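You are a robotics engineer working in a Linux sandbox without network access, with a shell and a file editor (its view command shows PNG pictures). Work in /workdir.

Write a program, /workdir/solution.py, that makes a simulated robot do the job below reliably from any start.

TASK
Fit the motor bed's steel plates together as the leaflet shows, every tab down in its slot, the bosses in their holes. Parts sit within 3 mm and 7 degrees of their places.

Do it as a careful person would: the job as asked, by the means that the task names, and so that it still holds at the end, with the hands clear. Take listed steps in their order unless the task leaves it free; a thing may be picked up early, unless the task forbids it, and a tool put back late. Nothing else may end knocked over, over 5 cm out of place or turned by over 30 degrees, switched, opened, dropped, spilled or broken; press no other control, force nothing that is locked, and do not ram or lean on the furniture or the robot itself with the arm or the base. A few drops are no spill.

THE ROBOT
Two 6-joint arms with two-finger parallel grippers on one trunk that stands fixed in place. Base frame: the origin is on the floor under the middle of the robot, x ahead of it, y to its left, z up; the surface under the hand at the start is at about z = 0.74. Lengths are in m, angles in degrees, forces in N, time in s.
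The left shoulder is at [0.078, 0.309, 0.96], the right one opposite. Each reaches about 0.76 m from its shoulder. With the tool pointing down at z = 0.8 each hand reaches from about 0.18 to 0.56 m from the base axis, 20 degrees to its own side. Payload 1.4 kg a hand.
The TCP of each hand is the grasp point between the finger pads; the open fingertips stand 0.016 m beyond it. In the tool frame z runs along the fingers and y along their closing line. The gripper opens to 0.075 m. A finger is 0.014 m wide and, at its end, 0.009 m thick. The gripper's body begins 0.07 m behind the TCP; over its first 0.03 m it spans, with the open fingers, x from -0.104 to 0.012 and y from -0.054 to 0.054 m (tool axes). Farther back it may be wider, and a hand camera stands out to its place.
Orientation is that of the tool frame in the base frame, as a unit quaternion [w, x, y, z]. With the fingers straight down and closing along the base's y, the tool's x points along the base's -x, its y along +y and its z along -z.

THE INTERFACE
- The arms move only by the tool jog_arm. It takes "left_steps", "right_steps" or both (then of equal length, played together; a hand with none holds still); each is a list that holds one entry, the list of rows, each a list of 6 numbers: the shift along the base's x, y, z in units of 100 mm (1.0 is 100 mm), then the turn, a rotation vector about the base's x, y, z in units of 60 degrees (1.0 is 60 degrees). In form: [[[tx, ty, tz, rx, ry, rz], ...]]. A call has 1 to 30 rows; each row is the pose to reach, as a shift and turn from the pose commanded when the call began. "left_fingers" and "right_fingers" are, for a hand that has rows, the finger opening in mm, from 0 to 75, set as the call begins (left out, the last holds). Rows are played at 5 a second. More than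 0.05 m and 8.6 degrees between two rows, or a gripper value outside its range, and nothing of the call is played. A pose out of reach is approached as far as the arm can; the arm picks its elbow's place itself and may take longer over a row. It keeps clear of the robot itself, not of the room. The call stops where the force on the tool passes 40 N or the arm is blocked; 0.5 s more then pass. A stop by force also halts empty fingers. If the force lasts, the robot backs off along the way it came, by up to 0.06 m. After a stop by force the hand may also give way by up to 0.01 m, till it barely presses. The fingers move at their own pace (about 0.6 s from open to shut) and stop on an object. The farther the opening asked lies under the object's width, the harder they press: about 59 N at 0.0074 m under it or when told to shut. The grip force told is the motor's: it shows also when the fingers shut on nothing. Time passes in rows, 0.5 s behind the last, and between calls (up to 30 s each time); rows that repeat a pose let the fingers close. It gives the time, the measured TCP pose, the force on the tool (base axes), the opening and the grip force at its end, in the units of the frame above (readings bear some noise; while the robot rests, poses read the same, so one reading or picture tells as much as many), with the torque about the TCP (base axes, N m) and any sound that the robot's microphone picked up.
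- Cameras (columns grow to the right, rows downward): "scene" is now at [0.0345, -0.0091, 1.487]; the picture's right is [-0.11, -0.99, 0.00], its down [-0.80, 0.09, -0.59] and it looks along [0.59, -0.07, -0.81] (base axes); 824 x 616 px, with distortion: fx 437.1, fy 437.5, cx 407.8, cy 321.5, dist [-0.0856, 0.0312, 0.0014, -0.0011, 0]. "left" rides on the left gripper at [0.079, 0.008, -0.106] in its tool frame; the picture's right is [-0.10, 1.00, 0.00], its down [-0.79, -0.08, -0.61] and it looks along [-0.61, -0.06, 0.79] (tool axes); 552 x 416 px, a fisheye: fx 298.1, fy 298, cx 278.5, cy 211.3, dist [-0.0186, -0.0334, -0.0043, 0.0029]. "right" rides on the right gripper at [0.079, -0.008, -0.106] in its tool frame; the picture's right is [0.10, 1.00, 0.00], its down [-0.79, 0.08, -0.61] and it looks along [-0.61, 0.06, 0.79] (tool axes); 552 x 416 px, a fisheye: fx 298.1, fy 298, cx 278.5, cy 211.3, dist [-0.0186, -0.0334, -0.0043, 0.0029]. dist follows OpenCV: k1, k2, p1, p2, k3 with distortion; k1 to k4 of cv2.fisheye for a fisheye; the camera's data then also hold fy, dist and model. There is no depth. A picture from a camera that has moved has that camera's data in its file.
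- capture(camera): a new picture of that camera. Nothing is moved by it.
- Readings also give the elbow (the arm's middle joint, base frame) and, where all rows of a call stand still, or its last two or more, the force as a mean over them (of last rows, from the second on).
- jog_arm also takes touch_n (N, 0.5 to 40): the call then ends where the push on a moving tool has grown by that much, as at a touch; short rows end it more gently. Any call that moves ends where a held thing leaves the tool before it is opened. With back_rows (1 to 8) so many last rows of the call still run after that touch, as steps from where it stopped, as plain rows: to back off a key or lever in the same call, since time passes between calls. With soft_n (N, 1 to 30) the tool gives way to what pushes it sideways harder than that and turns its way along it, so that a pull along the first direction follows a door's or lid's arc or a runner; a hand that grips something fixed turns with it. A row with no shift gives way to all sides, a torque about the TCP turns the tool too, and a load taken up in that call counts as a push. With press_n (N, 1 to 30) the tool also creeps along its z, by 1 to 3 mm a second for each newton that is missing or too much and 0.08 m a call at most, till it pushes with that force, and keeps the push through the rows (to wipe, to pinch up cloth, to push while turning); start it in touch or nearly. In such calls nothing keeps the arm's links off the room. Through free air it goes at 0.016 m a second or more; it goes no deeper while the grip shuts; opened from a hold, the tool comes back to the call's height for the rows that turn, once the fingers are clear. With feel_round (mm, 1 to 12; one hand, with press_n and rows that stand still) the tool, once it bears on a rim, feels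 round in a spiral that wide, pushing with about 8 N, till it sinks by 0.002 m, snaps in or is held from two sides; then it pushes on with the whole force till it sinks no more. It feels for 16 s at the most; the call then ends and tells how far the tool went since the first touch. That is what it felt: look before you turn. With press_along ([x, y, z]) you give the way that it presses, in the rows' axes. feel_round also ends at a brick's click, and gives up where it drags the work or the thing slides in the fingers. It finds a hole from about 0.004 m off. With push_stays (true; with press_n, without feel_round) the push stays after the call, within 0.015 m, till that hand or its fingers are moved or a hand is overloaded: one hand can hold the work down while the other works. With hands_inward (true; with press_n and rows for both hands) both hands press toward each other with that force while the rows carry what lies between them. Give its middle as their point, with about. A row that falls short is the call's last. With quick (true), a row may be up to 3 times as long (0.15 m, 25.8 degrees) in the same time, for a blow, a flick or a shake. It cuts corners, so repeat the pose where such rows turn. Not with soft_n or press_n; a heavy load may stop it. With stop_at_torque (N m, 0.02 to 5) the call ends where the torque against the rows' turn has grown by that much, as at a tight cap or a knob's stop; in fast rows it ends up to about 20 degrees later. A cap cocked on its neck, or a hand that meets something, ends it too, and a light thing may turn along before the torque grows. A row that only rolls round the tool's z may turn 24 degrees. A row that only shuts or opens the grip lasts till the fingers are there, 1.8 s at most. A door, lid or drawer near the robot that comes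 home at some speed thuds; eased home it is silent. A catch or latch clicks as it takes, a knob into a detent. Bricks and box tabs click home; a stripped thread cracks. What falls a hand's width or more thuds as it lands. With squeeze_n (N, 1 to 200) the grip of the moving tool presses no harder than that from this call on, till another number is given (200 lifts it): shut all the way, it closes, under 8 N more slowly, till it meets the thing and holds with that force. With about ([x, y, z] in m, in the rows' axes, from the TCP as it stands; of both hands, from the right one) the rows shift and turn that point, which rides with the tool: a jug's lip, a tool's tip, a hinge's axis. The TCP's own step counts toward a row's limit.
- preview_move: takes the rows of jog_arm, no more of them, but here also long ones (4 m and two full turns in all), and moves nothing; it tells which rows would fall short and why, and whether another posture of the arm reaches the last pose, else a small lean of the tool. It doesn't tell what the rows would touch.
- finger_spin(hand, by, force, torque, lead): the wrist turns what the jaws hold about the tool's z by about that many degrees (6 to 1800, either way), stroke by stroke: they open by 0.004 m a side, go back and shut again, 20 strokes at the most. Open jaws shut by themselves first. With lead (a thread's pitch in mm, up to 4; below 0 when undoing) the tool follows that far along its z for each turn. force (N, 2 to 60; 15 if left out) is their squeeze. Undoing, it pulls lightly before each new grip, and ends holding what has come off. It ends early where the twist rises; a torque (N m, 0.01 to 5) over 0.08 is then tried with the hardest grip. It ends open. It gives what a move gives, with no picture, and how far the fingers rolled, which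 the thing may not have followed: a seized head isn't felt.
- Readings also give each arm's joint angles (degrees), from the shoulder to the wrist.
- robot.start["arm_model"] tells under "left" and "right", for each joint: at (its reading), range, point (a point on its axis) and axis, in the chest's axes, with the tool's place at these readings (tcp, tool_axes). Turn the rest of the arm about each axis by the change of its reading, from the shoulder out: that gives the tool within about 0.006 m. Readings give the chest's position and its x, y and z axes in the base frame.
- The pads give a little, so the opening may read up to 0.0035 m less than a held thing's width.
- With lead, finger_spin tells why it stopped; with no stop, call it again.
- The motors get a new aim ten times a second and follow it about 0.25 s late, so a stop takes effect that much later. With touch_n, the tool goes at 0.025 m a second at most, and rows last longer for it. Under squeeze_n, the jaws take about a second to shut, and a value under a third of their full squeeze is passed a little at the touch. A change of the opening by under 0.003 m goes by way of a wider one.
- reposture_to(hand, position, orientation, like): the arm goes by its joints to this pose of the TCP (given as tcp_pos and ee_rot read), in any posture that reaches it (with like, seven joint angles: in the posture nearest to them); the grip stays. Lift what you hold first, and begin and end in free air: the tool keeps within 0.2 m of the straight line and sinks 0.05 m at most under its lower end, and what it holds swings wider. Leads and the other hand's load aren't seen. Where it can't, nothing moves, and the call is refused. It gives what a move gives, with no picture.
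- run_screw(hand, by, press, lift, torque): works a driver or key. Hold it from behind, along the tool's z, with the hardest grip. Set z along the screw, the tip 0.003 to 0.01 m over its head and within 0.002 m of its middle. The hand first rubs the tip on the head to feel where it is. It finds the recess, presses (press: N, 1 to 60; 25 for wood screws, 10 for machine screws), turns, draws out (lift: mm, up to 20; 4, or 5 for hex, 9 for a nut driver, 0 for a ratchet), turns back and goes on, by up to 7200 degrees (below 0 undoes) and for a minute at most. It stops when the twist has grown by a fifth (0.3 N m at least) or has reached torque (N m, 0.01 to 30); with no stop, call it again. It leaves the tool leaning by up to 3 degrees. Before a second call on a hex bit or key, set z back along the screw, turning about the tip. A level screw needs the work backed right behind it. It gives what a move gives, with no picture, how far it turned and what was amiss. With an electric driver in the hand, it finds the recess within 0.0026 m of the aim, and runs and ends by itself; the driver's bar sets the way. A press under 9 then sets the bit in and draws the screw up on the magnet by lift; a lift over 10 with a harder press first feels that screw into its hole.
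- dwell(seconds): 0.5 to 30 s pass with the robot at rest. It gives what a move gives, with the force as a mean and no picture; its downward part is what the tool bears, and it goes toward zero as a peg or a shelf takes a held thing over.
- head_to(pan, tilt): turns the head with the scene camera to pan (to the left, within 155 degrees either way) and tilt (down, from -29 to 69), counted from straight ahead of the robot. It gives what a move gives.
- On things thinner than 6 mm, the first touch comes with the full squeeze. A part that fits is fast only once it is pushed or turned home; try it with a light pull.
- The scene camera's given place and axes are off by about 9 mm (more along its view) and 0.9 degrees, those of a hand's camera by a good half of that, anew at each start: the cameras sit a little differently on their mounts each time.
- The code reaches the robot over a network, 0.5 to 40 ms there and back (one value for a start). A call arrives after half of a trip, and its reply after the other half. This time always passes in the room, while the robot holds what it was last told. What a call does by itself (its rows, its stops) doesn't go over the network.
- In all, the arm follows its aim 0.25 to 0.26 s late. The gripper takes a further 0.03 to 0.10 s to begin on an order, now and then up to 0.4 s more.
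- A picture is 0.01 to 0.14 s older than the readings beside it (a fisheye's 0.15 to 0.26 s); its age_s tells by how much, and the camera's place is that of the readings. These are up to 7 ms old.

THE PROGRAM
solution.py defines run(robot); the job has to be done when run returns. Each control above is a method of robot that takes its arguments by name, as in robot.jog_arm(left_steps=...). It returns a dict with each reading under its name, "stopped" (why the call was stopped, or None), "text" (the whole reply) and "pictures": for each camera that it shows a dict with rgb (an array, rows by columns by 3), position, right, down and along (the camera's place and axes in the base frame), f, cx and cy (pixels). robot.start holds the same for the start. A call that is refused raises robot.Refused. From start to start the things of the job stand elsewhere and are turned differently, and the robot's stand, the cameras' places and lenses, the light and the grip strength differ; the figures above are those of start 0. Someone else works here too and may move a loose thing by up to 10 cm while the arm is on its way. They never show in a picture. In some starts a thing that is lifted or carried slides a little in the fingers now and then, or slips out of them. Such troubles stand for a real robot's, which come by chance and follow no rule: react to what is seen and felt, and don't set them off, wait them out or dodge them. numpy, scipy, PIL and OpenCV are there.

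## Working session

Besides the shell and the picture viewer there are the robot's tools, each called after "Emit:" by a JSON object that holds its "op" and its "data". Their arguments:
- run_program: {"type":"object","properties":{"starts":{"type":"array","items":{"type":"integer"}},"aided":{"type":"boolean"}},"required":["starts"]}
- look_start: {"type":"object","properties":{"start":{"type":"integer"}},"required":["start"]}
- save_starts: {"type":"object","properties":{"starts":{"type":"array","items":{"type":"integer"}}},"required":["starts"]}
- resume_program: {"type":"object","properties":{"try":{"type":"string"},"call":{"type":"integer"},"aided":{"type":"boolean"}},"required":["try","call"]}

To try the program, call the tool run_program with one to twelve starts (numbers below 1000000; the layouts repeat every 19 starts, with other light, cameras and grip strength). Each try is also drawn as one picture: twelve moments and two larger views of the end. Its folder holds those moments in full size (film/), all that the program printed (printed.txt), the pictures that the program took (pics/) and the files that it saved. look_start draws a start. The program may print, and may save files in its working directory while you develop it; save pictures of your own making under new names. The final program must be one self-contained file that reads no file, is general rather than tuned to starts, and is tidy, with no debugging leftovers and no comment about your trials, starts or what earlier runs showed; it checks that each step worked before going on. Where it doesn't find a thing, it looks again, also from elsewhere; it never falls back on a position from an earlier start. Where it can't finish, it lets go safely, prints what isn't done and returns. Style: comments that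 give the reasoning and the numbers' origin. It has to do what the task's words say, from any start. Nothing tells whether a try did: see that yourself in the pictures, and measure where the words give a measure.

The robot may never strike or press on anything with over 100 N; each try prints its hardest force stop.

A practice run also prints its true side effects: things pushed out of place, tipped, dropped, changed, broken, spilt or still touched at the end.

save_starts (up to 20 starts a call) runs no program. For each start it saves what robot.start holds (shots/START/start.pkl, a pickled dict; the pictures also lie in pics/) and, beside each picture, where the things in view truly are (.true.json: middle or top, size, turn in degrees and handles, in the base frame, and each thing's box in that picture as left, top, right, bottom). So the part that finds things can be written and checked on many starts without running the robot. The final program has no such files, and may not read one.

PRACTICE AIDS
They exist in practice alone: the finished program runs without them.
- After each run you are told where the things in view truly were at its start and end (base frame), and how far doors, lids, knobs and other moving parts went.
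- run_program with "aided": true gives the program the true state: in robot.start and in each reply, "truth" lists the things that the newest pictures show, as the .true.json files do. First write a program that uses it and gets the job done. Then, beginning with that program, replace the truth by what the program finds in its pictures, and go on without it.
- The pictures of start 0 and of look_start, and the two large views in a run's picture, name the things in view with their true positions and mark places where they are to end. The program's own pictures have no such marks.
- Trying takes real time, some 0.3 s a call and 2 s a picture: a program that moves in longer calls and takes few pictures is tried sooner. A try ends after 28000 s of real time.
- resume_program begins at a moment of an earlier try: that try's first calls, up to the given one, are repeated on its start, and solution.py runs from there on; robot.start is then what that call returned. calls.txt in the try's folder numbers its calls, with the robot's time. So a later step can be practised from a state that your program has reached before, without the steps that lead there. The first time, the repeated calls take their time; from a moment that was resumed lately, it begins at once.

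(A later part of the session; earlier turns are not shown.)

```bash
cd /workdir && cat src/c_*.py
```

```text
# --------------------------------------------------------------------------------------
# Seeing: a shape's edges are drawn into a picture and slid onto the edges found there.
# --------------------------------------------------------------------------------------

def gradients(image):
    """The squares and the product of the slopes to the right and downward, as means over the colours."""
    gx, gy = (cv2.Sobel(image, cv2.CV_32F, *d, ksize=3, scale=1 / 8) for d in ((1, 0), (0, 1)))
    return [cv2.transform(a * b, np.full((1, 3), 1 / 3)) for a, b in ((gx, gx), (gx, gy), (gy, gy))]


class View:
    """A picture, its lens, and where the camera is believed to be."""

    def __init__(self, picture):
        self.rgb = np.asarray(picture["rgb"])
        self.focal = np.array([picture["f"], picture.get("fy", picture["f"])])
        self.centre = np.array([picture["cx"], picture["cy"]])
        self.dist = np.array(picture.get("dist", np.zeros(5)))
        self.fisheye = picture.get("model") == "fisheye"
        self.told = pose(picture["position"], orthonormal(np.c_[picture["right"], picture["down"], picture["along"]]))
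        self.pose = self.told.copy()
        self.size = np.array(self.rgb.shape[1::-1])
        self.image = cv2.GaussianBlur(self.rgb.astype(np.float32), (0, 0), 0.6)
        self.image *= 130 / np.clip(np.median(self.image), 60, 200)   # so that contrasts compare between cameras
        self.usable = np.zeros(self.rgb.shape[:2], np.uint8)
        self.usable[3:-3, 3:-3] = 1
        if self.fisheye:          # the lens's circle ends about 280 px from the middle
            rows, columns = np.indices(self.usable.shape)
            self.usable[np.hypot(columns - self.centre[0], rows - self.centre[1]) > 0.92 * self.focal[0]] = 0
        self.blockers = []        # parts of the robot that stood in the way
        self._contrast = {}

    @property
    def eye(self):
        return self.pose[:3, 3]

    def project(self, points):
        return self.project_local((points - self.eye) @ self.pose[:3, :3])

    def project_local(self, local):
        k = self.dist
        if self.fisheye:
            radius = np.maximum(np.hypot(local[..., 0], local[..., 1]), 1e-9)
            angle = np.arctan2(radius, local[..., 2])
            a2 = np.minimum(angle * angle, 1.5)
            flat = local[..., :2] * (angle * (1 + a2 * (k[0] + a2 * (k[1] + a2 * (k[2] + a2 * k[3])))) / radius)[..., None]
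        else:
            depth = np.maximum(local[..., 2], 1e-3)
            x, y = local[..., 0] / depth, local[..., 1] / depth
            r2 = np.minimum(x * x + y * y, 3)
            scale = 1 + r2 * (k[0] + r2 * (k[1] + r2 * k[4]))
            flat = np.stack([x * scale + 2 * k[2] * x * y + k[3] * (r2 + 2 * x * x),
                             y * scale + 2 * k[3] * x * y + k[2] * (r2 + 2 * y * y)], -1)
        return flat * self.focal + self.centre

    def rays(self, pixels):
        """Directions, in the room's axes, in which these pixels look."""
        pixels = np.asarray(pixels, float)
        flat = (pixels - self.centre) / self.focal
        for _ in range(12):
            radius = np.maximum(np.linalg.norm(flat, axis=-1, keepdims=True), 1e-9)
            local = (np.concatenate([flat / radius * np.sin(radius), np.cos(radius)], -1) if self.fisheye
                     else np.concatenate([flat, np.ones_like(radius)], -1))
            flat = flat + (pixels - self.project_local(local)) / self.focal
        return unit(local) @ self.pose[:3, :3].T

    def on_level(self, pixels, height):
        rays = self.rays(pixels)
        return self.eye + rays * ((height - self.eye[2]) / np.minimum(rays[..., 2:], -1e-3))

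    def shows(self, pixels):
        at = np.clip(np.rint(pixels).astype(int), 0, self.size - 1)
        return self.usable[at[..., 1], at[..., 0]] > 0

    def blank(self, outline, margin):
        """Leave out what lies behind this outline (points in the camera's frame), and `margin` px around it."""
        corners = [np.rint(self.project_local(outline)).astype(np.int32)]
        cv2.fillPoly(self.usable, corners, 0)
        cv2.polylines(self.usable, corners, True, 0, 2 * margin + 1)

    def contrast(self, slack):
        """For eight directions, how clearly an edge runs that way within `slack` px of each pixel (up to 120)."""
        if slack not in self._contrast:
            xx, xy, yy = gradients(self.image)
            maps = []
            for a in np.arange(8) * np.pi / 8:
                c, s = np.float32(np.cos(a)), np.float32(np.sin(a))
                across = c * c * xx + 2 * c * s * xy + s * s * yy
                sharp = np.maximum(across - 2 * (xx + yy - across), 0)
                sharp /= sharp + np.float32(36)
                # In clutter everything matches a little, so take off what is usual in the neighbourhood.
                sharp = cv2.GaussianBlur(sharp, (0, 0), slack) - 0.7 * cv2.blur(sharp, (int(8 * slack) + 5,) * 2)
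                maps.append(np.rint(120 * sharp * self.usable).astype(np.int8))
            self._contrast[slack] = np.array(maps)
        return self._contrast[slack]


class Edges:
    """The edge points of some things that one view should show, about `gap` pixels apart."""

    def __init__(self, view, things, others=(), gap=3.0):
        self.view = view
        parts = []
        for number, thing in enumerate(things):
            shape, eye = thing.shape, apply(inverse(thing.pose), view.eye)
            sight = eye - shape.points
            reach = np.linalg.norm(sight, axis=1)
            sight /= reach[:, None]
            facing = np.c_[np.sum(sight * shape.first, 1), np.sum(sight * shape.second, 1)]
            first, second = (facing > 0).T
            end_on = np.sqrt(np.maximum(1 - np.sum(sight * shape.tangents, 1) ** 2, 0))
            # The far edge of a face seen at under 7 degrees would be taken for its near edge.
            keep = np.where(shape.sharp, facing.max(1) > 0.12, first != second) & (end_on > 0.25)
            keep &= shape.rank < shape.spacing * end_on * view.focal[0] / reach / gap
            index = np.flatnonzero(keep)
            index = index[view.shows(view.project(apply(thing.pose, shape.points[index])))]
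            lifted = shape.points[index] + 0.2 * MM * (shape.first[index] + shape.second[index]) + 0.5 * MM * sight[index]
            parts.append(np.c_[apply(thing.pose, shape.points[index]), shape.tangents[index] @ thing.pose[:3, :3].T,
                               apply(thing.pose, lifted), np.full(len(index), number), index,
                               (first != second)[index], shape.edge[index] + 10000 * number])
        rows = np.vstack(parts)
        for thing in {id(t): t for t in (*things, *others, *view.blockers)}.values():
            rays, middle = rows[:, 6:9] - view.eye, thing.middle - view.eye
            close = np.flatnonzero(np.linalg.norm(cross(unit(rays), middle), axis=1) < thing.shape.radius)
            if len(close):
                back = inverse(thing.pose)
                rows = np.delete(rows, close[thing.shape.hides(apply(back, view.eye), apply(back, rows[close, 6:9]))], 0)
        self.points, self.tangents = rows[:, :3], rows[:, 3:6]
        self.owner, self.index, self.edge = (rows[:, i].astype(int) for i in (9, 10, 12))
        self.outline = rows[:, 11] > 0

    def __len__(self):
        return len(self.points)

    def draw(self, motion):
        """Pixels and their normals after the things have made this motion."""
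        points = apply(motion, self.points)
        pixels = self.view.project(points)
        along = unit(self.view.project(points + 1e-4 * self.tangents @ motion[:3, :3].T) - pixels)
        return points, pixels, np.c_[-along[:, 1], along[:, 0]]

    def look(self, pixels, normals, reach):
        """The colour steps along each normal: where they are (px) and how clear (0 to 1)."""
        steps = np.arange(-reach - 1.5, reach + 1.6, 0.5)
        along = np.c_[normals[:, 1], -normals[:, 0]]
        profile = 0
        for side in (-1.3, 0, 1.3):
            grid = ((pixels + side * along)[:, None] + steps[:, None] * normals[:, None]).astype(np.float32)
            profile = profile + cv2.remap(self.view.image, grid, None, cv2.INTER_LINEAR, borderMode=cv2.BORDER_REPLICATE) / 3
        slope = np.sqrt(np.mean((profile[:, 2:] - profile[:, :-2]) ** 2, 2))
        before, here, after = slope[:, :-2], slope[:, 1:-1], slope[:, 2:]
        peak = (here > before) & (here >= after)
        where = steps[2:-2] + 0.25 * (before - after) / np.minimum(before - 2 * here + after, -1e-6) * peak
        return where, peak * here ** 2 / (here ** 2 + 3.5 ** 2) * (0.5 + 0.5 * here / (slope.max(1, keepdims=True) + 1e-6))


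class Fit:
    """Result of fitting: the motion that the things have to make, how well they then match, how sure it is."""

    def __init__(self, motion, six, matched, covariance, sets):
        self.motion, self.six, self.covariance, self.sets = motion, six, covariance, sets
        self.each = matched
        self.count = len(matched)
        self.support = float(matched.mean()) if len(matched) else 0.0
        self.evidence = float(matched.sum())


def fit(views, things, frame, spread, others=(), reach=(4, 2.5, 1.5, 1.0), start=None, gap=3.0):
    """Move the things as one body onto the edges in the views.

    The motion is a shift and turn in `frame`, expected to be within `spread`. Each round looks a shorter
    way (`reach`, px) for an edge, and takes all edges in reach by their clearness and nearness.
    """
    back, free = inverse(frame), spread > 0
    six = np.zeros(6) if start is None else np.array(start, float)
    covariance, sets, matched = np.diag(spread ** 2), [], np.zeros(0)
    for number, width in enumerate(reach):
        if number in (0, 2):      # what is hidden changes as the things move
            base = frame @ from_six(six) @ back
            placed = [Thing(t.shape, base @ t.pose) for t in things]
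            rest = [t for t in others if t not in things]
            sets = [s for s in (Edges(view, placed, rest, gap) for view in views) if len(s)]
            base = inverse(base)
        if not sets:
            break
        found = []
        for edges in sets:
            here = frame @ from_six(six)
            points, pixels, normals = edges.draw(here @ back @ base)
            arms = points - here[:3, 3]
            pull = np.stack([np.sum((edges.view.project(points + 1e-5 * axis) - pixels) * normals, 1) / 1e-5
                             for axis in np.eye(3)], 1)
            found.append((np.c_[pull @ frame[:3, :3], cross(arms, pull) @ frame[:3, :3]],
                          *edges.look(pixels, normals, np.ceil(2 * width))))
        slopes, where, clear = (np.vstack(column) for column in zip(*found))
        step = np.zeros(6)
        for _ in range(4):
            miss = where - (slopes @ step)[:, None]
            weights = clear * np.exp(-0.5 * (miss / (0.6 * width)) ** 2)
            total = weights.sum(1)
            aim = (weights * where).sum(1) / (total + 1e-9)
            # Neighbouring points err alike, so each counts as if it were good to 1.2 px at best.
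            trust = total / (total + 0.15) * np.minimum(clear.max(1) + 0.2, 1) / max(1.2, 0.8 * width) ** 2
            matrix = (slopes.T * trust @ slopes)[np.ix_(free, free)] + np.diag(spread[free] ** -2.0)
            step[free] = np.linalg.solve(matrix, (slopes.T @ (trust * aim))[free] - six[free] / spread[free] ** 2)
        covariance[np.ix_(free, free)] = np.linalg.inv(matrix)
        matched = (clear * np.exp(-0.5 * ((where - (slopes @ step)[:, None]) / 0.8) ** 2)).max(1)
        six = np.r_[six[:3] + step[:3], rotation_vector(rotation(step[3:]) @ rotation(six[3:]))]
    return Fit(frame @ from_six(six) @ back, six, matched, covariance, sets)


def grid(step, *half_widths):
    """All offsets on a grid, with one column for each half width."""
    axes = [np.arange(-round(h / step), round(h / step) + 1) * step for h in half_widths]
    return np.stack(np.meshgrid(*axes, indexing="ij"), -1).reshape(-1, len(axes))


def scan(sets, motions, offsets, slack, keep=3, apart=8 * MM, most=160):
    """Try every motion with every offset on sets of Edges; the best few, with scores, no two nearer than `apart`."""
    sets = [edges for edges in sets if len(edges)]
    hits = []
    for motion in motions if sets else ():
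        score = np.zeros(len(offsets), np.float32)
        for edges in sets:
            view, stride = edges.view, 1 + len(edges) // most
            points, _, normals = (column[::stride] for column in edges.draw(motion))
            direction = np.rint(np.arctan2(normals[:, 1], normals[:, 0]) / (np.pi / 8)).astype(int) % 8
            local = ((points - view.eye) @ view.pose[:3, :3]).astype(np.float32)
            local = local + (offsets @ view.pose[:3, :3]).astype(np.float32)[:, None]
            at = np.clip(np.rint(view.project_local(local)).astype(int), 0, view.size - 1)
            score += view.contrast(slack)[direction, at[..., 1], at[..., 0]].sum(1) * stride
        for _ in range(keep):
            best = score.argmax()
            hits.append((float(score[best]), pose(offsets[best]) @ motion))
            score[np.linalg.norm(offsets - offsets[best], axis=1) < apart] = -np.inf
    kept = []
    for score, motion in sorted(hits, key=lambda hit: -hit[0]):
        probe = sets[0].points[::1 + len(sets[0]) // 12]
        if all(np.linalg.norm(apply(motion, probe) - apply(other, probe), axis=1).max() > apart for _, other in kept):
            kept.append((score, motion))
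            if len(kept) == keep:
                break
    return kept


def best_fit(views, things, frame, spread, others, hits, **options):
    """The best of the fits that start from each of a scan's hits."""
    fits = [fit(views, things, frame, spread, others, start=to_six(inverse(frame) @ motion @ frame), **options)
            for _, motion in hits or [(0, np.eye(4))]]
    return max(fits, key=lambda result: result.evidence)


class EdgeMap:
    """The edges of several views, drawn onto level planes over a region of the bench (its two corners).

    A level edge falls on the same cells from every view only in the plane at its true height, so it adds up there.
    """
    CELL, STEP = 1.5 * MM, 4 * MM
    FULL = 120                    # a perfectly clear edge; whole numbers add up fastest

    def __init__(self, views, region, explained=()):
        """The edges of the `explained` things are left out."""
        self.corner = np.array(region[0], float)
        self.size = 8 * np.ceil((region[1] - self.corner) / self.CELL / 8).astype(int)
        self.views, self.levels, self.masks = views, {}, [view.usable.copy() for view in views]
        for view, mask in zip(views, self.masks) if explained else ():
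            drawn = np.zeros_like(mask)
            pixels = np.rint(view.project(Edges(view, explained, gap=1.5).points)).astype(int)
            drawn[pixels[:, 1], pixels[:, 0]] = 1
            for thing in explained:
                if thing.shape is LEAFLET:    # its drawings look like parts
                    ahead = thing.probes[(thing.probes - view.eye) @ view.pose[:3, 2] > 0.05]
                    if len(ahead):
                        cv2.fillConvexPoly(drawn, cv2.convexHull(np.rint(view.project(ahead)).astype(np.int32)), 1)
            mask[cv2.dilate(drawn, np.ones((5, 5))) > 0] = 0

    def _draw(self, number):
        """For each cell, the edge's clearness times the cosine and sine of twice its direction, and the clearness."""
        cells = np.indices(self.size // 8).transpose(1, 2, 0) * 8 + 3.5
        points = np.dstack([self.corner + cells * self.CELL, np.full(cells.shape[:2], TABLE + number * self.STEP)])
        total = np.zeros((4, *self.size), np.float32)
        for view, mask in zip(self.views, self.masks):
            sight = points - view.eye
            pixels = view.project(points)
            pixels[unit(sight) @ view.pose[:3, 2] < 0.3] = -1000
            rows, columns = np.nonzero(view.shows(pixels))
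            if len(rows):
                box = np.s_[rows.min():rows.max() + 1, columns.min():columns.max() + 1]
                # Pixels to a cell, along the foreshortened way: coarse views count less.
                detail = np.minimum(view.focal[0] * self.CELL * np.abs(sight[..., 2]) / np.sum(sight ** 2, 2), 1)
                pixels, weight = (cv2.resize(a[box].astype(np.float32), None, fx=8, fy=8) for a in (pixels, detail))
                mask_here = cv2.remap(mask, pixels, None, cv2.INTER_NEAREST)
                weight *= cv2.erode(cv2.copyMakeBorder(mask_here[4:-4, 4:-4], 4, 4, 4, 4, cv2.BORDER_CONSTANT), np.ones((3, 3)))
                yy, xy, xx = gradients(cv2.remap(view.image, pixels, None, cv2.INTER_LINEAR))
                scale = weight / (xx + yy + 36)
                for plane, part in zip(total, ((yy - xx) * scale, -2 * xy * scale, (xx + yy) * scale, weight)):
                    plane[8 * box[0].start:8 * box[0].stop, 8 * box[1].start:8 * box[1].stop] += part
        return [cv2.GaussianBlur(part / (total[3] + 0.3), (0, 0), 0.8) for part in total[:3]]

    def _level(self, number):
        """How well each cell agrees with an edge at 0, 22.5, 45 and 67.5 degrees; across these, the sign turns."""
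        if number not in self.levels:
            cosine, sine, _ = self._draw(number)
            self.levels[number] = [np.rint(self.FULL * (cosine * np.cos(a) + sine * np.sin(a))).astype(np.int16)
                                   for a in np.arange(4) * np.pi / 4]
        return self.levels[number]

    def match(self, points, tangents):
        """The summed clearness of edges at these points, for each shift of them by whole cells."""
        score = np.zeros(self.size, np.int16)
        ways = np.rint(np.arctan2(tangents[:, 1], tangents[:, 0]) / (np.pi / 8)).astype(int) % 8
        cells = np.rint((points - TABLE * EZ) / [self.CELL, self.CELL, self.STEP]).astype(int)
        rows, columns = self.size.tolist()
        for (x, y, number), way in zip(cells.tolist(), ways.tolist()):
            if abs(x) < rows and abs(y) < columns:
                part = score[max(-x, 0):rows - max(x, 0), max(-y, 0):columns - max(y, 0)]
                plane = self._level(number)[way % 4][max(x, 0):rows + min(x, 0), max(y, 0):columns + min(y, 0)]
                (np.add if way < 4 else np.subtract)(part, plane, out=part)
        return score

    def find(self, points, tangents, poses, keep, apart):
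        """Where these edges, in one of the poses about the origin, match best: (score, pose) pairs."""
        best, which = np.zeros(self.size, np.int16), np.zeros(self.size, np.int16)
        for number, start in enumerate(poses):
            score = self.match(apply(start, points), tangents @ start[:3, :3].T)
            which[score > best] = number
            np.maximum(best, score, out=best)
        return [(score / self.FULL / len(points), shift(*spot) @ poses[which[cell]])
                for score, spot, cell in self._peaks(best, keep, apart)]

    def spots(self, keep):
        """Where edges of many directions crowd together, as on any small thing however it lies."""
        levels = [[cv2.GaussianBlur(plane, (0, 0), 5) for plane in self._draw(number)] for number in (3, 5)]
        score = np.max([total - np.hypot(cosine, sine) for cosine, sine, total in levels], 0)
        return [spot for _, spot, _ in self._peaks(score, keep, 22 * MM)]

    def _peaks(self, score, keep, apart):
        for _ in range(keep):
            cell = np.unravel_index(score.argmax(), score.shape)
            yield float(score[cell]), self.corner + np.array(cell) * self.CELL, cell
            cv2.circle(score, (int(cell[1]), int(cell[0])), round(apart / self.CELL), -1, -1)


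def top_edges(things, most):
    """Points and tangents on the edges that show from above and run more or less level."""
    rows = []
    for thing in things:
        shape, up = thing.shape, thing.pose[2, :3]
        first, second = shape.first @ up > 0.05, shape.second @ up > 0.05
        shown = np.where(shape.sharp, first | second, first != second) & (np.abs(shape.tangents @ up) < 0.75)
        shown &= ~shape.hides(shape.middle + up, shape.points + 0.3 * MM * (shape.first + shape.second + up))
        rows.append(np.c_[apply(thing.pose, shape.points), shape.tangents @ thing.pose[:3, :3].T,
                          shape.rank / shape.spacing][shown])
    rows = np.vstack(rows)
    rows = rows[np.argsort(rows[:, 6])[:most]]
    return rows[:, :3], rows[:, 3:6]
```

```bash
cd /workdir && cat src/d_*.py src/e_*.py
```

```text
# --------------------------------------------------------------------------------------
# The arm as a chain of six joints, and the hand as a set of shapes.
# --------------------------------------------------------------------------------------

# From robot.start["arm_model"], at the posture with the upper arm upright and the fingers straight down.
# The angles here count from that posture, about these axes for both arms.
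JOINT_AXES = np.array([EZ, EY, EY, EY, EX, EZ])
LINKS = np.array([(0.02, 0, 0), (0, 0, 0.264), (0.245, 0, 0.06), (0, 0, -0.074), (0, 0, 0), (-0.044, 0, -0.1663)])
SHOULDER = {"left": np.array([0.06, 0.3, 0.96]), "right": np.array([0.06, -0.3, 0.96])}
DOWN = np.diag([-1.0, 1.0, -1.0])
WIDE = 75 * MM                    # the fingers' largest opening
FOREARM_SLANT = np.arctan2(LINKS[2, 0], LINKS[2, 2])
LOWEST = np.array([-140, -88, -FOREARM_SLANT / DEG, -178, -88, -118]) * DEG
HIGHEST = np.array([140, 118, 85, -2, 88, 118]) * DEG


def forward(hand, angles):
    """The tool's pose, the joints' places, and the Jacobian (shift and turn in the room's axes)."""
    axes, at, places, spins = np.eye(3), SHOULDER[hand], [], []
    for axis, link, angle in zip(JOINT_AXES, LINKS, angles):
        places.append(at)
        spins.append(axes @ axis)
        axes = axes @ rotation(axis * angle)
        at = at + axes @ link
    places, spins = np.array(places), np.array(spins)
    return pose(at, axes @ DOWN), places, np.vstack([cross(spins, at - places).T, spins.T])


def backward(hand, tool):
    """Joint angles for a pose of the tool, elbow up; out of reach, the elbow comes out overstretched."""
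    axes = tool[:3, :3] @ DOWN
    wrist = tool[:3, 3] - axes @ LINKS[5] - SHOULDER[hand]
    swing = np.arctan2(wrist[1], wrist[0])
    m = rotation(-swing * EZ) @ axes
    pitch = np.arctan2(m[0, 2], m[2, 2])
    out = np.hypot(wrist[0], wrist[1]) - LINKS[0, 0] - LINKS[3, 2] * np.sin(pitch)
    up = wrist[2] - LINKS[3, 2] * np.cos(pitch)
    upper, fore = LINKS[1, 2], np.linalg.norm(LINKS[2])
    bend = np.arccos(np.clip((out ** 2 + up ** 2 - upper ** 2 - fore ** 2) / (2 * upper * fore), -1, 1))
    lift = np.arctan2(out, up) - np.arctan2(fore * np.sin(bend), upper + fore * np.cos(bend))
    elbow = bend - FOREARM_SLANT
    return np.array([swing, lift, elbow, pitch - lift - elbow,
                     -np.arcsin(np.clip(m[1, 2], -1, 1)), np.arctan2(m[1, 0], m[1, 1])])


def leeway(angles):
    """Degrees to the nearest joint limit. The last 12 degrees of the elbow add only 3 mm of reach and are left out."""
    return (np.minimum(angles - LOWEST - 12 * DEG * np.eye(6)[2], HIGHEST - angles)).min() / DEG


def tool_axes(yaw, pitch=0.0, roll=0.0):
    """Fingers down, camera on the near side of `yaw`; a negative pitch points the fingers away from the camera."""
    return rotation(EZ * yaw * DEG) @ rotation(EY * pitch * DEG) @ rotation(EX * roll * DEG) @ DOWN


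# Where the hand cameras are meant to sit in the tool's frame (from the task; the right is the left mirrored).
MOUNT = {hand: pose((0.0795, side * 0.0077, -0.1066), orthonormal(np.array(
    [[-side * 0.098, -0.787, -0.609], [0.995, -side * 0.077, -side * 0.060], [0, -0.612, 0.791]])))
    for hand, side in zip(HANDS, (1, -1))}

# A finger from the side, in three slices with their thickness: the task's sizes, and the steps of its back as felt
# by lowering it onto an edge.
FINGER_SLICES = [([(7, 16), (-7, 16), (-7, 4.2), (-32, 4.2), (-32, -11), (7, -11)], 9),
                 ([(7, -11), (-32, -11), (-32, -13.8), (-50, -13.8), (-50, -32), (7, -32)], 18),
                 ([(7, -32), (-70, -32), (-70, -50), (-102, -50), (-102, -70), (7, -70)], 25)]
FINGERS = {side: Shape("finger", [Prism(outline, *sorted((0, -side * thick)), along="y")
                                  for outline, thick in FINGER_SLICES], 2 * MM) for side in (1, -1)}
PALM = Shape("gripper", [Prism(rectangle(-46, 0, 116, 108), -100, -70),
                         Prism(circle(-44, 0, 64, 8), -200, -100)], 4 * MM)
CAMERA = Shape("hand camera", [Prism([(62, -112), (88, -94), (107, -122), (80, -142)], -22, 22, along="y"),
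                               Prism(rectangle(26, 0, 84, 26), -122, -104)], 4 * MM)
LIMBS = {joint: Shape("arm", [Prism(rectangle(0, 0, 70, 80), -35, np.linalg.norm(LINKS[joint]) / MM + 35)], 8 * MM)
         for joint in (1, 2, 3)}

# The finger's edges that stand out against the bench in the hand's own camera (x, y from the pad, z in mm).
FINGER_LINES = [[(6.6, 0.3, 14.3), (6.6, 2.3, 14.3)],
                [(6.6, 2.5, 14.3), (6.6, 3.1, 12.3), (6.6, 5.6, -1.7), (6.6, 8, -13.7), (6.6, 11.4, -21.7), (6.6, 21.8, -46.7)],
                [(-6.3, 0, 12.3), (-14.6, 0, 3.3), (-19.7, 0, -3.7), (-34.9, 0, -27.7)]]
FINGER_WIRES = {side: Shape("finger", [], lines=[np.array(line) * [1, side, 1] for line in FINGER_LINES]) for side in (1, -1)}


def find_mount(hand, pictures, opening):
    """The camera's pose in the tool's frame, from where the open fingers show in its pictures."""
    views = [View(picture) for picture in pictures]
    for view in views:
        view.pose = MOUNT[hand]
    wires = [Thing(FINGER_WIRES[side], shift(y=side * opening / 2)) for side in (1, -1)]
    offsets = grid(1.5 * MM, 15 * MM, 15 * MM, 33 * MM) @ MOUNT[hand][:3, :3].T     # it strays most along its view
    starts = scan([Edges(view, wires, gap=6) for view in views[:3]], [np.eye(4)], offsets, 1.5, 5, 3 * MM)
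    result = best_fit(views, wires, MOUNT[hand], spreads((4, 4, 8), 0.3), (), starts, gap=2)
    return inverse(result.motion) @ MOUNT[hand]


def blank_own_hand(view, mount, opening):
    back = inverse(mount)
    outer = FINGER_LINES[0] + FINGER_LINES[1] + [(7, 25.5, -57), (9, 25.5, -70), (-20, 25.5, -70)]
    for side in (1, -1):
        for inner in ([(-50, 0, -45)] + FINGER_LINES[2][::-1], [(7, 0, -70)]):
            view.blank(apply(back, (np.array(outer + inner) * MM + [0, opening / 2, 0]) * [1, side, 1]), 3)
    rim = [(9, y, -61) for y in range(-55, 56, 10)] + [(12, y, -100) for y in (55, 20)] + [(30, 0, -106)] + [(12, y, -100) for y in (-20, -55)]
    view.blank(apply(back, np.array(rim) * MM), 3)


def hand_things(tool, opening):
    fingers = [Thing(FINGERS[side], tool @ shift(y=side * opening / 2)) for side in (1, -1)]
    return fingers + [Thing(PALM, tool), Thing(CAMERA, tool)]


def limb_things(places):
    across = unit(cross(EZ, places[1] - places[0]))
    along = {joint: unit(places[joint + 1] - places[joint]) for joint in LIMBS}
    return [Thing(LIMBS[joint], pose(places[joint], np.c_[cross(across, z), across, z])) for joint, z in along.items()]


class Calibration:
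    """How the true tool pose follows from the joints' readings, learnt from pictures of the sole plate.

    Unknown are the shoulder's pose (6), and for each joint its zero, its give under gravity and its backlash,
    and a last small correction at the tool (6).
    """
    # Give (rad per N m) and backlash (degrees) as measured on these arms; the task tells how far the zeros stray.
    USUAL = np.r_[np.zeros(4), -0.7 * DEG, np.zeros(7), np.array([0, 0.4, 1, 6, 4, 0.5]) / 1000,
                  np.array([-0.19, -0.04, -0.02, -0.04, -0.07, -0.04]) * DEG, np.zeros(6)]
    SPREAD = np.r_[spreads((20, 20, 6), 0.7), np.full(6, 2.5 * DEG), np.array([1, 1, 2, 3, 3, 2]) / 1000, np.full(6, 0.04 * DEG),
                   spreads(0.8, 0.25)]
    SCATTER = spreads(0.5, 0.1)   # what no such model explains

    def __init__(self, hand):
        self.hand, self.values, self.samples = hand, self.USUAL.copy(), []
        self.mount = MOUNT[hand]
        self.covariance = np.diag(self.SPREAD ** 2)

    def _chain(self, angles, side, load):
        tool, places, slopes = forward(self.hand, angles)
        # About a kilogram each sits at the elbow, at the wrist and in the hand.
        masses = [(2, 1.0, places[2]), (3, 1.0, places[3]), (6, 1.0, apply(tool, np.array([-0.035, 0, -0.08]))),
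                  (6, load, tool[:3, 3])]
        torque = sum(-9.81 * mass * cross(slopes[3:].T, at - places)[:, 2] * (np.arange(6) < joints)
                     for joints, mass, at in masses)
        v = self.values
        tool, places, slopes = forward(self.hand, angles + v[6:12] + v[12:18] * torque + v[18:24] * side)
        base = about(SHOULDER[self.hand], from_six(v[:6]))
        return base @ tool @ from_six(v[24:]), apply(base, places), slopes, torque

    def tool(self, angles, side, load):
        return self._chain(angles, side, load)[:2]

    def camera(self, angles, side, load):
        """The camera's pose, and how it changes with each unknown."""
        tool, _, joints, torque = self._chain(angles, side, load)
        camera = tool @ self.mount

        def about_point(point, axes):
            return np.block([[axes, cross(axes.T, camera[:3, 3] - point).T], [np.zeros((3, 3)), axes]])
        joints = about_point(tool[:3, 3], np.eye(3)) @ joints
        return camera, np.hstack([about_point(SHOULDER[self.hand], np.eye(3)), joints, joints * torque, joints * side,
                                  about_point(tool[:3, 3], tool[:3, :3])])

    def learn(self, state, seen, covariance):
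        """`state` is what camera() takes, `seen` where the picture put the camera."""
        self.samples.append((state, seen, np.linalg.inv(covariance + np.diag(self.SCATTER ** 2))))
        self.solve()

    def solve(self):
        used = self.samples[:12] + self.samples[12:][-40:]
        for _ in range(3 if len(used) < 12 else 1):
            matrix = np.diag(self.SPREAD ** -2.0)
            pull = matrix @ (self.USUAL - self.values)
            for state, seen, weight in used:
                camera, slopes = self.camera(*state)
                miss = difference(seen, camera)
                weight = weight / (1 + (miss @ weight @ miss / 30) * (len(used) > 5))   # a bad picture counts less
                matrix += slopes.T @ weight @ slopes
                pull += slopes.T @ weight @ miss
            self.covariance = np.linalg.inv(matrix)
            self.values = self.values + self.covariance @ pull


# --------------------------------------------------------------------------------------
# Driving an arm. All moves are planned in joint angles and sent as rows of poses.
# --------------------------------------------------------------------------------------

class Trouble(Exception):
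    """A step went wrong in a way that a fresh look and another try may mend."""


class Link:
    """The robot, with its newest readings."""

    def __init__(self, robot):
        self.robot, self.reading = robot, robot.start

    def call(self, control, **arguments):
        self.reading = getattr(self.robot, control)(**arguments)
        return self.reading

    def picture(self, camera):
        return self.robot.capture(camera=camera)["pictures"][camera]


class Arm:
    STIFFNESS = np.array([80.0, 80.0, 80.0, 12.0, 10.0, 10.0])         # N m per rad, from the sag under a known load
    FRICTION = np.array([0.25, 0.75, 0.55, 0.4, 0.38, 0.4]) * DEG      # by this much a joint trails its command

    def __init__(self, link, hand):
        self.link, self.hand = link, hand
        self.calibration = Calibration(hand)
        self.friction = self.FRICTION.copy()
        self.trim = np.zeros(6)       # what the command needs on top of friction and load, learnt as it goes
        self.side = np.zeros(6)       # the way each joint last moved
        self.drift = np.zeros(6)      # what the newest picture showed beyond the calibration
        self.held, self.grip = None, None     # the part in the hand, and its pose in the tool's frame
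        self.newest_view = None
        self.aim = self.goal = self.angles
        self.aim_known = False

    @property
    def angles(self):
        """The joints as read, in this program's counting. They are told to 0.1 degrees only, the TCP's place more finely."""
        reading, mirror = self.link.reading, 1 if self.hand == "left" else -1
        q = np.array(reading[self.hand + "_joint angles"])[[0, 1, 3, 4, 5, 6]] - [0, 0, 90, 90, 90, 0]
        axes = forward(self.hand, q * [-mirror, 1, 1, 1, mirror, mirror] * DEG)[0][:3, :3]
        return backward(self.hand, pose(reading[self.hand + "_tcp_pos"],
                                        orthonormal(axes + 2 * from_quaternion(reading[self.hand + "_ee_rot"]))))

    @property
    def opening(self):
        return self.link.reading[self.hand + "_gripper_width"]

    @property
    def load(self):
        return self.held.shape.mass if self.held else 0.0

    def tool_at(self, angles):
        return moved(self.calibration.tool(angles, self.side, self.load)[0], self.drift)

    @property
    def tool(self):
        return self.tool_at(self.angles)

    def rough_angles(self, tool):
        """Good to half a degree, and quick."""
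        values = self.calibration.values
        return backward(self.hand, about(SHOULDER[self.hand], from_six(-values[:6])) @ tool) - values[6:12]

    def angles_for(self, tool):
        """The readings at which the tool truly is at this pose."""
        angles = self.rough_angles(tool)
        for _ in range(3):
            angles = backward(self.hand, moved(forward(self.hand, angles)[0], difference(tool, self.tool_at(angles))))
        return angles

    def things(self, angles=None, opening=None):
        """The hand and the arm as shapes."""
        tool, places = self.calibration.tool(self.angles if angles is None else angles, self.side, self.load)
        return hand_things(moved(tool, self.drift), self.opening if opening is None else opening) + limb_things(places)

    def _play(self, aims, **options):
        """Send commanded angles, one row each."""
        while len(aims):
            origin = forward(self.hand, self.aim)[0]
            rows = np.array([difference(forward(self.hand, aim)[0], origin) for aim in aims[:30]])
            rows = rows[:max(1, np.sum(np.cumsum(np.linalg.norm(rows[:, 3:], axis=1) > 100 * DEG) == 0))]
            steps = {self.hand + "_steps": [(rows / np.repeat([0.1, 60 * DEG], 3)).tolist()]}
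            reply = self.link.call("jog_arm", **steps, **options)
            self.aim, aims = aims[len(rows) - 1], aims[len(rows):]
            if reply["stopped"] or "short by" in reply["text"]:
                self.aim = self.goal = self.angles
                self.aim_known = False
                raise Trouble(f"the {self.hand} arm stopped: {reply['stopped'] or 'out of reach'}")

    def renew_aim(self):
        """After a stop the commanded pose is known only roughly; a move to where the arm is sets it anew."""
        here = forward(self.hand, self.angles)[0]
        try:
            self.link.call("reposture_to", hand=self.hand, position=here[:3, 3].tolist(),
                           orientation=to_quaternion(here[:3, :3]), like=list(self.link.reading[self.hand + "_joint angles"]))
        except self.link.robot.Refused:
            return
        self.aim, self.goal, self.aim_known = backward(self.hand, here), self.angles, True

    def follow(self, path, push=None, bear=1.0, fingers=None, shake=None):
        """Go through these readings, one row each.

        The joints are soft, so the command leads each by its friction, and by the bend that the load (`bear` of it)
        and the wanted `push` (force and the point where it acts, one pair a row) will cause. With `shake` (one number
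        a row, in units of the friction) the command goes to and fro instead, so that the joints cannot stick.
        """
        aims, last = [], self.aim
        for row, angles in enumerate(path):
            self.side = np.clip(self.side + (angles - self.goal) / (0.06 * DEG), -1, 1) * (shake is None)
            lead = self.side * self.friction if shake is None else (-1) ** row * shake[row] * self.FRICTION * [1, 1, -1, 1, 1, 1]
            self.goal = angles
            tool, _, slopes = forward(self.hand, angles)
            forces = [] if push is None else [(push[row][0], apply(tool, push[row][1]))]
            if self.held:
                forces.append((EZ * 9.81 * self.load * bear, apply(tool @ self.grip, self.held.shape.middle)))
            wrench = sum((np.r_[force, cross(at - tool[:3, 3], force)] for force, at in forces), np.zeros(6))
            aim = angles + lead + self.trim + slopes.T @ wrench / self.STIFFNESS
            aim = np.clip(aim, LOWEST + np.array([1, 1, 4, 1, 1, 1]) * DEG, HIGHEST - DEG / 2)
            aims += self.between(last, aim, 45 * MM, 7.5)
            last = aim
        self._play(aims, **({} if fingers is None else {self.hand + "_fingers": float(fingers / MM)}))

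    def between(self, start, end, step, degrees, ease=False):
        """Angles from start to end, so close that the tool moves `step` and turns `degrees` at most."""
        poses = [forward(self.hand, start + (end - start) * t)[0] for t in np.linspace(0, 1, 5)]
        pace = 4 * max(np.linalg.norm(difference(a, b).reshape(2, 3), axis=1) @ np.diag([1 / step, 1 / (degrees * DEG)]) @ axis
                       for a, b in zip(poses, poses[1:]) for axis in np.eye(2))
        count = int(pace * (1.35 if ease else 1.05)) + (2 if ease else 1)
        t = np.arange(1, count + 1) / count
        if ease:                  # gentle at both ends, so that nothing held is shaken
            t = t - 0.55 * np.sin(2 * np.pi * t) / (2 * np.pi)
        return [start + (end - start) * share for share in t]

    def straight(self, start, end, step, degrees=4.0):
        """Angles along the straight way between two poses of the tool."""
        change = difference(end, start)
        count = max(1, int(np.ceil(max(np.linalg.norm(change[:3]) / step, np.linalg.norm(change[3:]) / (degrees * DEG)) - 1e-6)))
        return [self.angles_for(moved(start, change * (i + 1) / count)) for i in range(count)]

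    def learn_lag(self, rate):
        """In free air, whatever the joints still miss goes into the next commands."""
        miss = np.clip(self.goal - self.angles, -1.5 * DEG, 1.5 * DEG)
        self.trim = self.trim + rate * miss
        self.friction = np.clip(self.friction + 0.12 * miss * self.side, 0.5 * self.FRICTION, 1.8 * self.FRICTION)

    def steady(self, tool, within, size=2.2):
        """Come to rest at this pose in free air. A shake that dies away leaves each joint within about 0.06 degrees."""
        goal = self.angles_for(tool)
        self.follow(self.between(self.goal, goal, 8 * MM, 2.5))
        for _ in range(4):
            self.side = np.zeros(6)
            goal = self.angles_for(tool)
            self.follow([goal] * 18, shake=np.r_[np.linspace(size, 0.8, 16), 0, 0])
            self.trim = self.trim + 0.7 * np.clip(goal - self.angles, -DEG, DEG)
            miss = difference(self.tool, tool)
            if np.linalg.norm(miss[:3]) + 0.05 * np.linalg.norm(miss[3:]) < within:
                break
```

```bash
cd /workdir && cat src/f_*.py src/g_*.py
```

```text
# --------------------------------------------------------------------------------------
# The bench: what is known to be where, and looking and moving about on it.
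# --------------------------------------------------------------------------------------

def note(*words):
    print(*words, flush=True)


def other(hand):
    return HANDS[hand == "left"]


def viewpoint(hand, target, yaw, pitch, distance, roll=0.0, aside=0.0):
    """The tool's pose from which the target shows 17 degrees above the picture's middle, clear of the fingers."""
    camera = pose(axes=tool_axes(yaw, pitch, roll)) @ MOUNT[hand]
    sight = camera[:3, :3] @ rotation(EY * aside * DEG) @ rotation(EX * 17 * DEG) @ EZ
    return pose(target - sight * distance, camera[:3, :3]) @ inverse(MOUNT[hand])


class Bench:
    """The sole plate, where the first scene picture puts it, is the measure of all places."""

    def __init__(self, robot):
        self.link = Link(robot)
        self.arms = {hand: Arm(self.link, hand) for hand in HANDS}
        self.sole = None
        self.fitted = []          # parts that are in their places
        self.loose = []           # parts that are not
        self.fixtures = [Thing(DECK, np.eye(4))]      # later also the leaflet, the stands, the rest and the block
        self.floor = TABLE + 0.085    # till the bench is surveyed, stay above the tallest thing on it
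        self.wall = 0.72
        self.scene_error = np.eye(4)

    @property
    def things(self):
        return ([self.sole] if self.sole else []) + self.fitted + self.loose + self.fixtures

    def obstacles(self, arm, without=()):
        """All that this arm and its load must keep clear of."""
        things = [thing for thing in self.things if thing is not arm.held and thing not in without]
        return Obstacles(things, self.wall, self.floor, self.arms[other(arm.hand)].things())

    # ---- moving ----

    def clearance(self, arm, angles, obstacles, opening=None):
        things = arm.things(angles, opening)
        if arm.held:
            things.append(Thing(arm.held.shape, things[2].pose @ arm.grip))
        return obstacles.clearance(things)

    def route(self, arm, goal, opening=None):
        """Postures to go through, by the joints, to reach the goal without touching anything."""
        obstacles, start = self.obstacles(arm), arm.goal
        need = min(20 * MM, *(self.clearance(arm, end, obstacles, opening) - 2 * MM for end in (start, goal)))

        def raised(angles, by):
            angles = arm.angles_for(shift(z=by) @ arm.tool_at(angles))
            return np.clip(angles, LOWEST + np.array([3, 3, 14, 3, 3, 3]) * DEG, HIGHEST - 3 * DEG)
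        detours = [[]] + [vias for by in (0.04, 0.1) for vias in
                          ([raised(start, by)], [raised(goal, by)], [raised(start, by), raised(goal, by)])]
        detours.append([raised(start, 0.1), self.parking(arm), raised(goal, 0.1)])
        for vias in detours:
            stops = [start, *vias, goal]
            if all(self.clearance(arm, angles, obstacles, opening) >= need
                   for a, b in zip(stops, stops[1:]) for angles in arm.between(a, b, 20 * MM, 6)):
                return stops[1:]
        return None

    def travel(self, arm, goal, fingers=None):
        if not arm.aim_known:
            arm.renew_aim()
        stops = self.route(arm, goal, fingers)
        if stops is None:
            raise Trouble(f"no clear way for the {arm.hand} arm")
        step = 30 * MM if arm.held else 40 * MM
        path = [angles for a, b in zip([arm.goal] + stops, stops) for angles in arm.between(a, b, step, 6.5, ease=True)]
        arm.drift = np.zeros(6)
        # The last rows stand still, as a hand's picture is a quarter of a second old when it comes.
        arm.follow(path + [goal] * 2, fingers=fingers)
        arm.learn_lag(0.2)

    def parking(self, arm):
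        side = 1 if arm.hand == "left" else -1
        return backward(arm.hand, pose((0.22, side * 0.55, 0.96), tool_axes(side * 30, -10)))

    def park(self, arm):
        if np.abs(arm.goal - self.parking(arm)).max() > DEG:
            self.travel(arm, self.parking(arm))

    # ---- looking ----

    def register(self, view, spread):
        """Correct the camera's pose by the sole plate and what is fitted on it; the fit, if they show well enough."""
        anchors, frame = [self.sole] + self.fitted, pose(view.eye)
        edges = Edges(view, anchors, self.things)
        if len(edges) < 100:
            return None
        middle = edges.points.mean(0)
        doubt = np.linalg.norm(spread[:3]) + np.linalg.norm(spread[3:]) * np.linalg.norm(middle - view.eye)
        result = fit([view], anchors, frame, spread, self.things) if doubt < 6 * MM else None
        if result is None or result.support < 0.5:
            wide = np.clip(1.5 * doubt, 10 * MM, 56 * MM)
            turns = [0] + both_ways(3, 6) if doubt > 12 * MM else [0]
            depths = [0] + both_ways(0.012) if doubt > 12 * MM else [0]
            motions = [about(middle, turn(EZ, a)) @ pose(unit(middle - view.eye) * d) for a in turns for d in depths]
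            starts = scan([edges], motions, grid(2 * MM, wide, wide) @ view.pose[:3, :2].T, 2.0)
            result = best_fit([view], anchors, frame, np.maximum(spread, spreads(2, 0.4)), self.things, starts,
                              reach=(6, 4, 2.5, 1.5, 1, 1))
        if result.support < 0.4 or result.count < 80:
            return None
        view.pose = inverse(result.motion) @ view.pose
        return result

    def look(self, camera):
        """A new picture, with the camera's pose as well as it can be known."""
        picture = self.link.picture(camera)
        view = View(picture)
        view.picture = picture
        view.blockers = [thing for hand in HANDS if hand != camera for thing in self.arms[hand].things()]
        if camera == "scene":
            view.pose = view.told @ self.scene_error
            view.anchored = self.sole is not None and self.register(view, spreads(1, 0.15)) is not None
            return view
        arm = self.arms[camera]
        calibration = arm.calibration
        state = (arm.angles, arm.side, arm.load)
        view.pose, slopes = calibration.camera(*state)
        blank_own_hand(view, calibration.mount, arm.opening)
        arm.newest_view = view
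        spread = 1.5 * np.sqrt(np.diag(slopes @ calibration.covariance @ slopes.T) + calibration.SCATTER ** 2)
        if arm.held:
            arm.held.pose = view.pose @ inverse(calibration.mount) @ arm.grip
        result = self.register(view, spread)
        view.anchored = result is not None
        if view.anchored and np.all(np.diag(result.covariance) < spreads(1.0, 0.25) ** 2):
            calibration.learn(state, view.pose, result.covariance)
        tool = view.pose @ inverse(calibration.mount)
        arm.drift = difference(tool, calibration.tool(*state)[0])
        if arm.held:
            arm.held.pose = tool @ arm.grip
        return view

    def find_sole(self):
        for pan, tilt in ((0, 58), (12, 50), (-12, 64)):
            self.link.call("head_to", pan=pan, tilt=tilt)
            view = self.look("scene")
            level = shift(z=TABLE + 8 * MM)
            turns = [turn(EZ, a) @ level for a in range(-90, 90, 3)]
            fits = []
            edge_map = EdgeMap([view], ((0.16, -0.45), (0.8, 0.45)))
            for _, place in edge_map.find(*top_edges([Thing(SOLE, np.eye(4))], 200), turns, 4, 12 * MM):
                sole = Thing(SOLE, place)
                # The camera is off by about 9 mm and 0.9 degrees; seen from the plate, that is a tilt and a lift.
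                result = fit([view], [sole], place, spreads((5, 5, 12), (0.9, 0.9, 3)), reach=(5, 4, 2.5, 1.5, 1, 1))
                fits.append((result.evidence, result.support, result.motion @ place))
            _, support, seen = max(fits, key=lambda entry: entry[0])
            if support > 0.4:
                spot = view.on_level(view.project(seen[:3, 3]), level[2, 3])
                self.sole = Thing(SOLE, pose(spot) @ turn(EZ, heading(seen[:3, 0])))
                view.pose = self.sole.pose @ inverse(seen) @ view.pose
                self.scene_error = inverse(view.told) @ view.pose
                return view
        raise Trouble("the sole plate is not to be seen")

    def calibrate(self, arm):
        """Look at the sole plate from postures like those of the work. The pictures also serve the survey."""
        side = 1 if arm.hand == "right" else -1
        middle, views, pictures = self.sole.pose[:3, 3], [], [self.link.robot.start["pictures"][arm.hand]]
        arm.calibration.mount = find_mount(arm.hand, pictures, arm.opening)
        # Shift of the aim from the plate's middle (ahead, outward), then yaw, pitch, roll and aside in degrees.
        for ahead, outward, *angles in ((0, 0, 35, -10, 0, 0), (-0.03, 0, 100, -5, 10, 0), (0.08, -0.05, 60, -40, -10, 0),
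                                        (0.18, 0, 25, -35, 0, 0), (0.18, 0.16, 15, -35, 0, 0), (0, 0.06, -15, -5, -12, 0),
                                        (0, 0.2, 0, -15, 10, 0), (0, 0.26, 70, -25, 0, 0)):
            yaw, pitch, roll, aside = angles
            obstacles = self.obstacles(arm)
            for distance, more in itertools.product((0.26, 0.3, 0.34, 0.38), (0, -10, -20)):
                goal = arm.angles_for(viewpoint(arm.hand, middle + [ahead, -side * outward, 0], side * yaw, pitch + more,
                                                distance, side * roll, side * aside))
                if leeway(goal) > 4 and self.clearance(arm, goal, obstacles) >= Obstacles.FAR:
                    self.travel(arm, goal)
                    views.append(self.look(arm.hand))
                    pictures.append(views[-1].picture)
                    break
            if len(pictures) == 5:
                arm.calibration.mount = find_mount(arm.hand, pictures, arm.opening)
                arm.calibration.solve()
        self.park(arm)
        return views


# --------------------------------------------------------------------------------------
# Finding the parts.
# --------------------------------------------------------------------------------------

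def standing(shape, x, y):
    """A plate in the groove at y of a stand, its lowest point on the 8 mm board."""
    return Thing(shape, shift(x * MM, y * MM, 8 * MM - shape.box[0, 2]))


STANDS = {SHORT_STAND: [standing(END_RIB, 0, y) for y in both_ways(78)] + [standing(MIDDLE_RIB, 0, y) for y in both_ways(26)],
          LONG_STAND: [standing(LONG_RIB, 0, y) for y in (0, -55)] + [standing(EYE, x, 55) for x in both_ways(50)]}
FLAT = spreads((6, 6, 0), (0, 0, 3))


def placed(things, place):
    return [Thing(thing.shape, place @ thing.pose) for thing in things]


def clearest(views, point, count):
    """The views that show this point largest."""
    seeing = [view for view in views if (point - view.eye) @ view.pose[:3, 2] > 0 and view.shows(view.project(point))]
    return sorted(seeing, key=lambda view: np.linalg.norm(point - view.eye) / view.focal[0])[:count]


def refit(views, thing, others, spread, search=0.0, frame=None):
    """Fit a thing near where it is believed to be, after a search that far to the sides, and move it there."""
    gap = 2 if thing.shape in (BOSS, EYE) else 3
    hits = scan([Edges(view, [thing], others, gap) for view in views], [np.eye(4)], grid(1.2 * MM, search, search, 0), 1.5,
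                apart=3 * MM) if search else []
    result = best_fit(views, [thing], thing.pose if frame is None else frame, spread, others, [(0, np.eye(4))] + hits,
                      reach=(6, 4, 2.5, 1.5, 1, 1), gap=gap)
    thing.pose = result.motion @ thing.pose
    return result


def find_fixture(edge_map, things, yaws, known):
    """The pose at which these things, which stand level on the bench, match best, and the fit there."""
    poses = [shift(z=TABLE) @ turn(EZ, yaw) for yaw in yaws]
    fits = []
    for _, place in edge_map.find(*top_edges(things, 110), poses, 4, 12 * MM):
        result = fit(clearest(edge_map.views, place[:3, 3], 5), placed(things, place), place, FLAT, known,
                     reach=(6, 4, 4, 2.5, 1.5, 1), gap=5)
        fits.append((result.motion @ place, result))
    return max(fits, key=lambda entry: entry[1].support * min(entry[1].count, 300))


def find_leaflet(view, sole):
    """It stands somewhere behind the work and leans back by 30 degrees."""
    foot = pose(sole.pose[:3, 3] + [0.37, 0, -8 * MM])
    leaflet = Thing(LEAFLET, foot @ turn(EY, -60))
    turns = [about(foot[:3, 3], turn(EZ, yaw)) for yaw in range(-16, 17, 2)]
    starts = scan([Edges(view, [leaflet])], turns, grid(4 * MM, 0.12, 0.2, 0), 2.0)
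    leaflet.pose = best_fit([view], [leaflet], foot, spreads((100, 100, 2), (0, 2, 10)), (), starts).motion @ leaflet.pose
    return leaflet


def lifted(height, tilt=np.eye(4), yaws=(0,)):
    return [shift(z=TABLE + height) @ turn(EZ, yaw) @ tilt for yaw in yaws]


def settle(views, thing, others):
    """Fit a roughly placed rail or boss; how well it then matches (0 if it sinks into another thing or floats)."""
    frame, spread, gap = ((thing.pose, spreads(5, (10, 4, 3)), 4) if thing.shape is RAIL
                          else (pose(thing.middle), spreads(3, (2, 2, 8)), 2))
    result = fit(clearest(views, thing.middle, 5), [thing], frame, spread, others, reach=(5, 3.5, 2.5, 1.5, 1), gap=gap)
    thing.pose = result.motion @ thing.pose
    if result.count < 40 or thing.overlaps(others) or abs(Obstacles(others).clearance([thing])) > 3 * MM:
        return 0.0
    return result.support


def distinct(found):
    """Of (match, thing) pairs, the best that leave each other room."""
    kept = []
    for match, thing in sorted(found, key=lambda entry: -entry[0]):
        if match > 0 and not thing.overlaps([t for _, t in kept]):
            kept.append((match, thing))
    return kept


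def find_rails(views, known, count, region):
    """Rails lie flat on the sole plate or the bench, on the rest or the block, or askew on one of these."""
    edge_map, yaws = EdgeMap(views, region, known), range(0, 180, 4)
    lies = ([lifted(height * MM, yaws=yaws) for height in (11.5, 3.5, 16)]
            + [lifted(12 * MM, turn(EX, roll), yaws) for roll in both_ways(25)]
            + [lifted(16 * MM, turn(EY, pitch), yaws) for pitch in both_ways(8)])
    found, sure = [], []
    for poses in lies:
        for _, place in edge_map.find(*top_edges([Thing(RAIL, np.eye(4))], 70), poses, 5, 15 * MM):
            rail = Thing(RAIL, place)
            if not rail.overlaps(sure):
                found = distinct(found + [(settle(views, rail, known + sure), rail)])
                sure = [thing for match, thing in found if match > 0.68]
            if len(sure) >= count:
                return found
    return found


def surfaces(spot, things):
    """Heights over the bench of what a small thing near this spot may rest on."""
    columns = spot + grid(8 * MM, 8 * MM, 8 * MM)
    levels = np.arange(0.5, 75) * MM
    points = np.c_[np.repeat(columns, len(levels), 0), np.tile(TABLE + levels, len(columns))]
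    inside = np.any([thing.shape.distance(apply(inverse(thing.pose), points)) < 0 for thing in things], 0)
    tops = (inside.reshape(len(columns), -1) * (levels + 0.5 * MM)).max(1)
    heights, votes = np.unique(np.round(tops / (4 * MM)) * 4 * MM, return_counts=True)
    return heights[np.argsort(-votes)[:2]]


def boss_at(views, spot, known, reach=13 * MM):
    """The likeliest boss near a spot, on its spigot, on its side or on its head, and how well it matches."""
    views, offsets = clearest(views, np.r_[spot, TABLE + 12 * MM], 4), grid(1.5 * MM, reach, reach, 0)
    near = [thing for thing in known if np.linalg.norm(thing.middle[:2] - spot) < thing.shape.radius + 0.12]
    best = (0.0, None)
    for rise, tilt, yaws in ((14.5, 0, [0]), (10.8, 90, range(0, 360, 20)), (8, 180, [0])):
        hits = []
        for height in surfaces(spot, known):
            for place in lifted(height + rise * MM, turn(EY, tilt), yaws):
                boss = Thing(BOSS, shift(*spot) @ place)
                sets = [Edges(view, [boss], near, 2) for view in views]
                hits += [(score, motion @ boss.pose) for score, motion in scan(sets, [np.eye(4)], offsets, 1.0, 1)]
        for _, place in sorted(hits, key=lambda hit: -hit[0])[:3]:
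            boss = Thing(BOSS, place)
            # A boss on its head looks much like one on its spigot, and is far less likely.
            best = max(best, (settle(views, boss, known) - 0.06 * (tilt == 180), boss), key=lambda entry: entry[0])
        if best[0] > 0.67:
            break
    return best


def find_bosses(views, known, count, region):
    found = []
    for spot in EdgeMap(views, region, known).spots(count + 7):
        found = distinct(found + [boss_at(views, spot, known)])
        if sum(match > 0.6 for match, _ in found) >= count:
            break
    return found


def survey(bench):
    """Find everything on the bench, and learn on the way where the hands truly go."""
    for arm in bench.arms.values():
        bench.park(arm)
    views = [bench.find_sole()]
    for arm in bench.arms.values():
        views += bench.calibrate(arm)
    leaflet = find_leaflet(views[0], bench.sole)
    bench.wall = leaflet.pose[0, 3] + 0.04
    region = ((0.16, -0.64), (bench.wall, 0.64))
    known = [bench.sole, leaflet]
    for shape, turns in ((SHORT_STAND, 180), (LONG_STAND, 360), (REST, 180), (BLOCK, 180)):
        things = [Thing(shape, np.eye(4))] + STANDS.get(shape, [])
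        place, result = find_fixture(EdgeMap(views, region, known), things, range(0, turns, 3), known)
        known += placed(things, place)
        trace(shape.name, place[:3, 3], result.support)  #DEV
    for thing in known:
        if thing.shape in PLATES:     # they lean in their grooves
            result = refit(clearest(views, thing.middle, 5), thing, known, spreads((4, 1, 0.3), (5, 0.2, 0.7)))
            trace(thing.shape.name, result.six * UNITS, result.support)  #DEV
    for finder, count in ((find_rails, 2), (find_bosses, 4)):
        found = finder(views, known, count, region)[:count]
        known += [thing for _, thing in found]
        trace(*[(t.shape.name, t.middle.round(3), round(m, 2)) for m, t in found])  #DEV
    bench.loose = [thing for thing in known if thing.shape in PARTS]
    bench.fixtures += [thing for thing in known[1:] if thing.shape not in PARTS]
    bench.floor = TABLE
```

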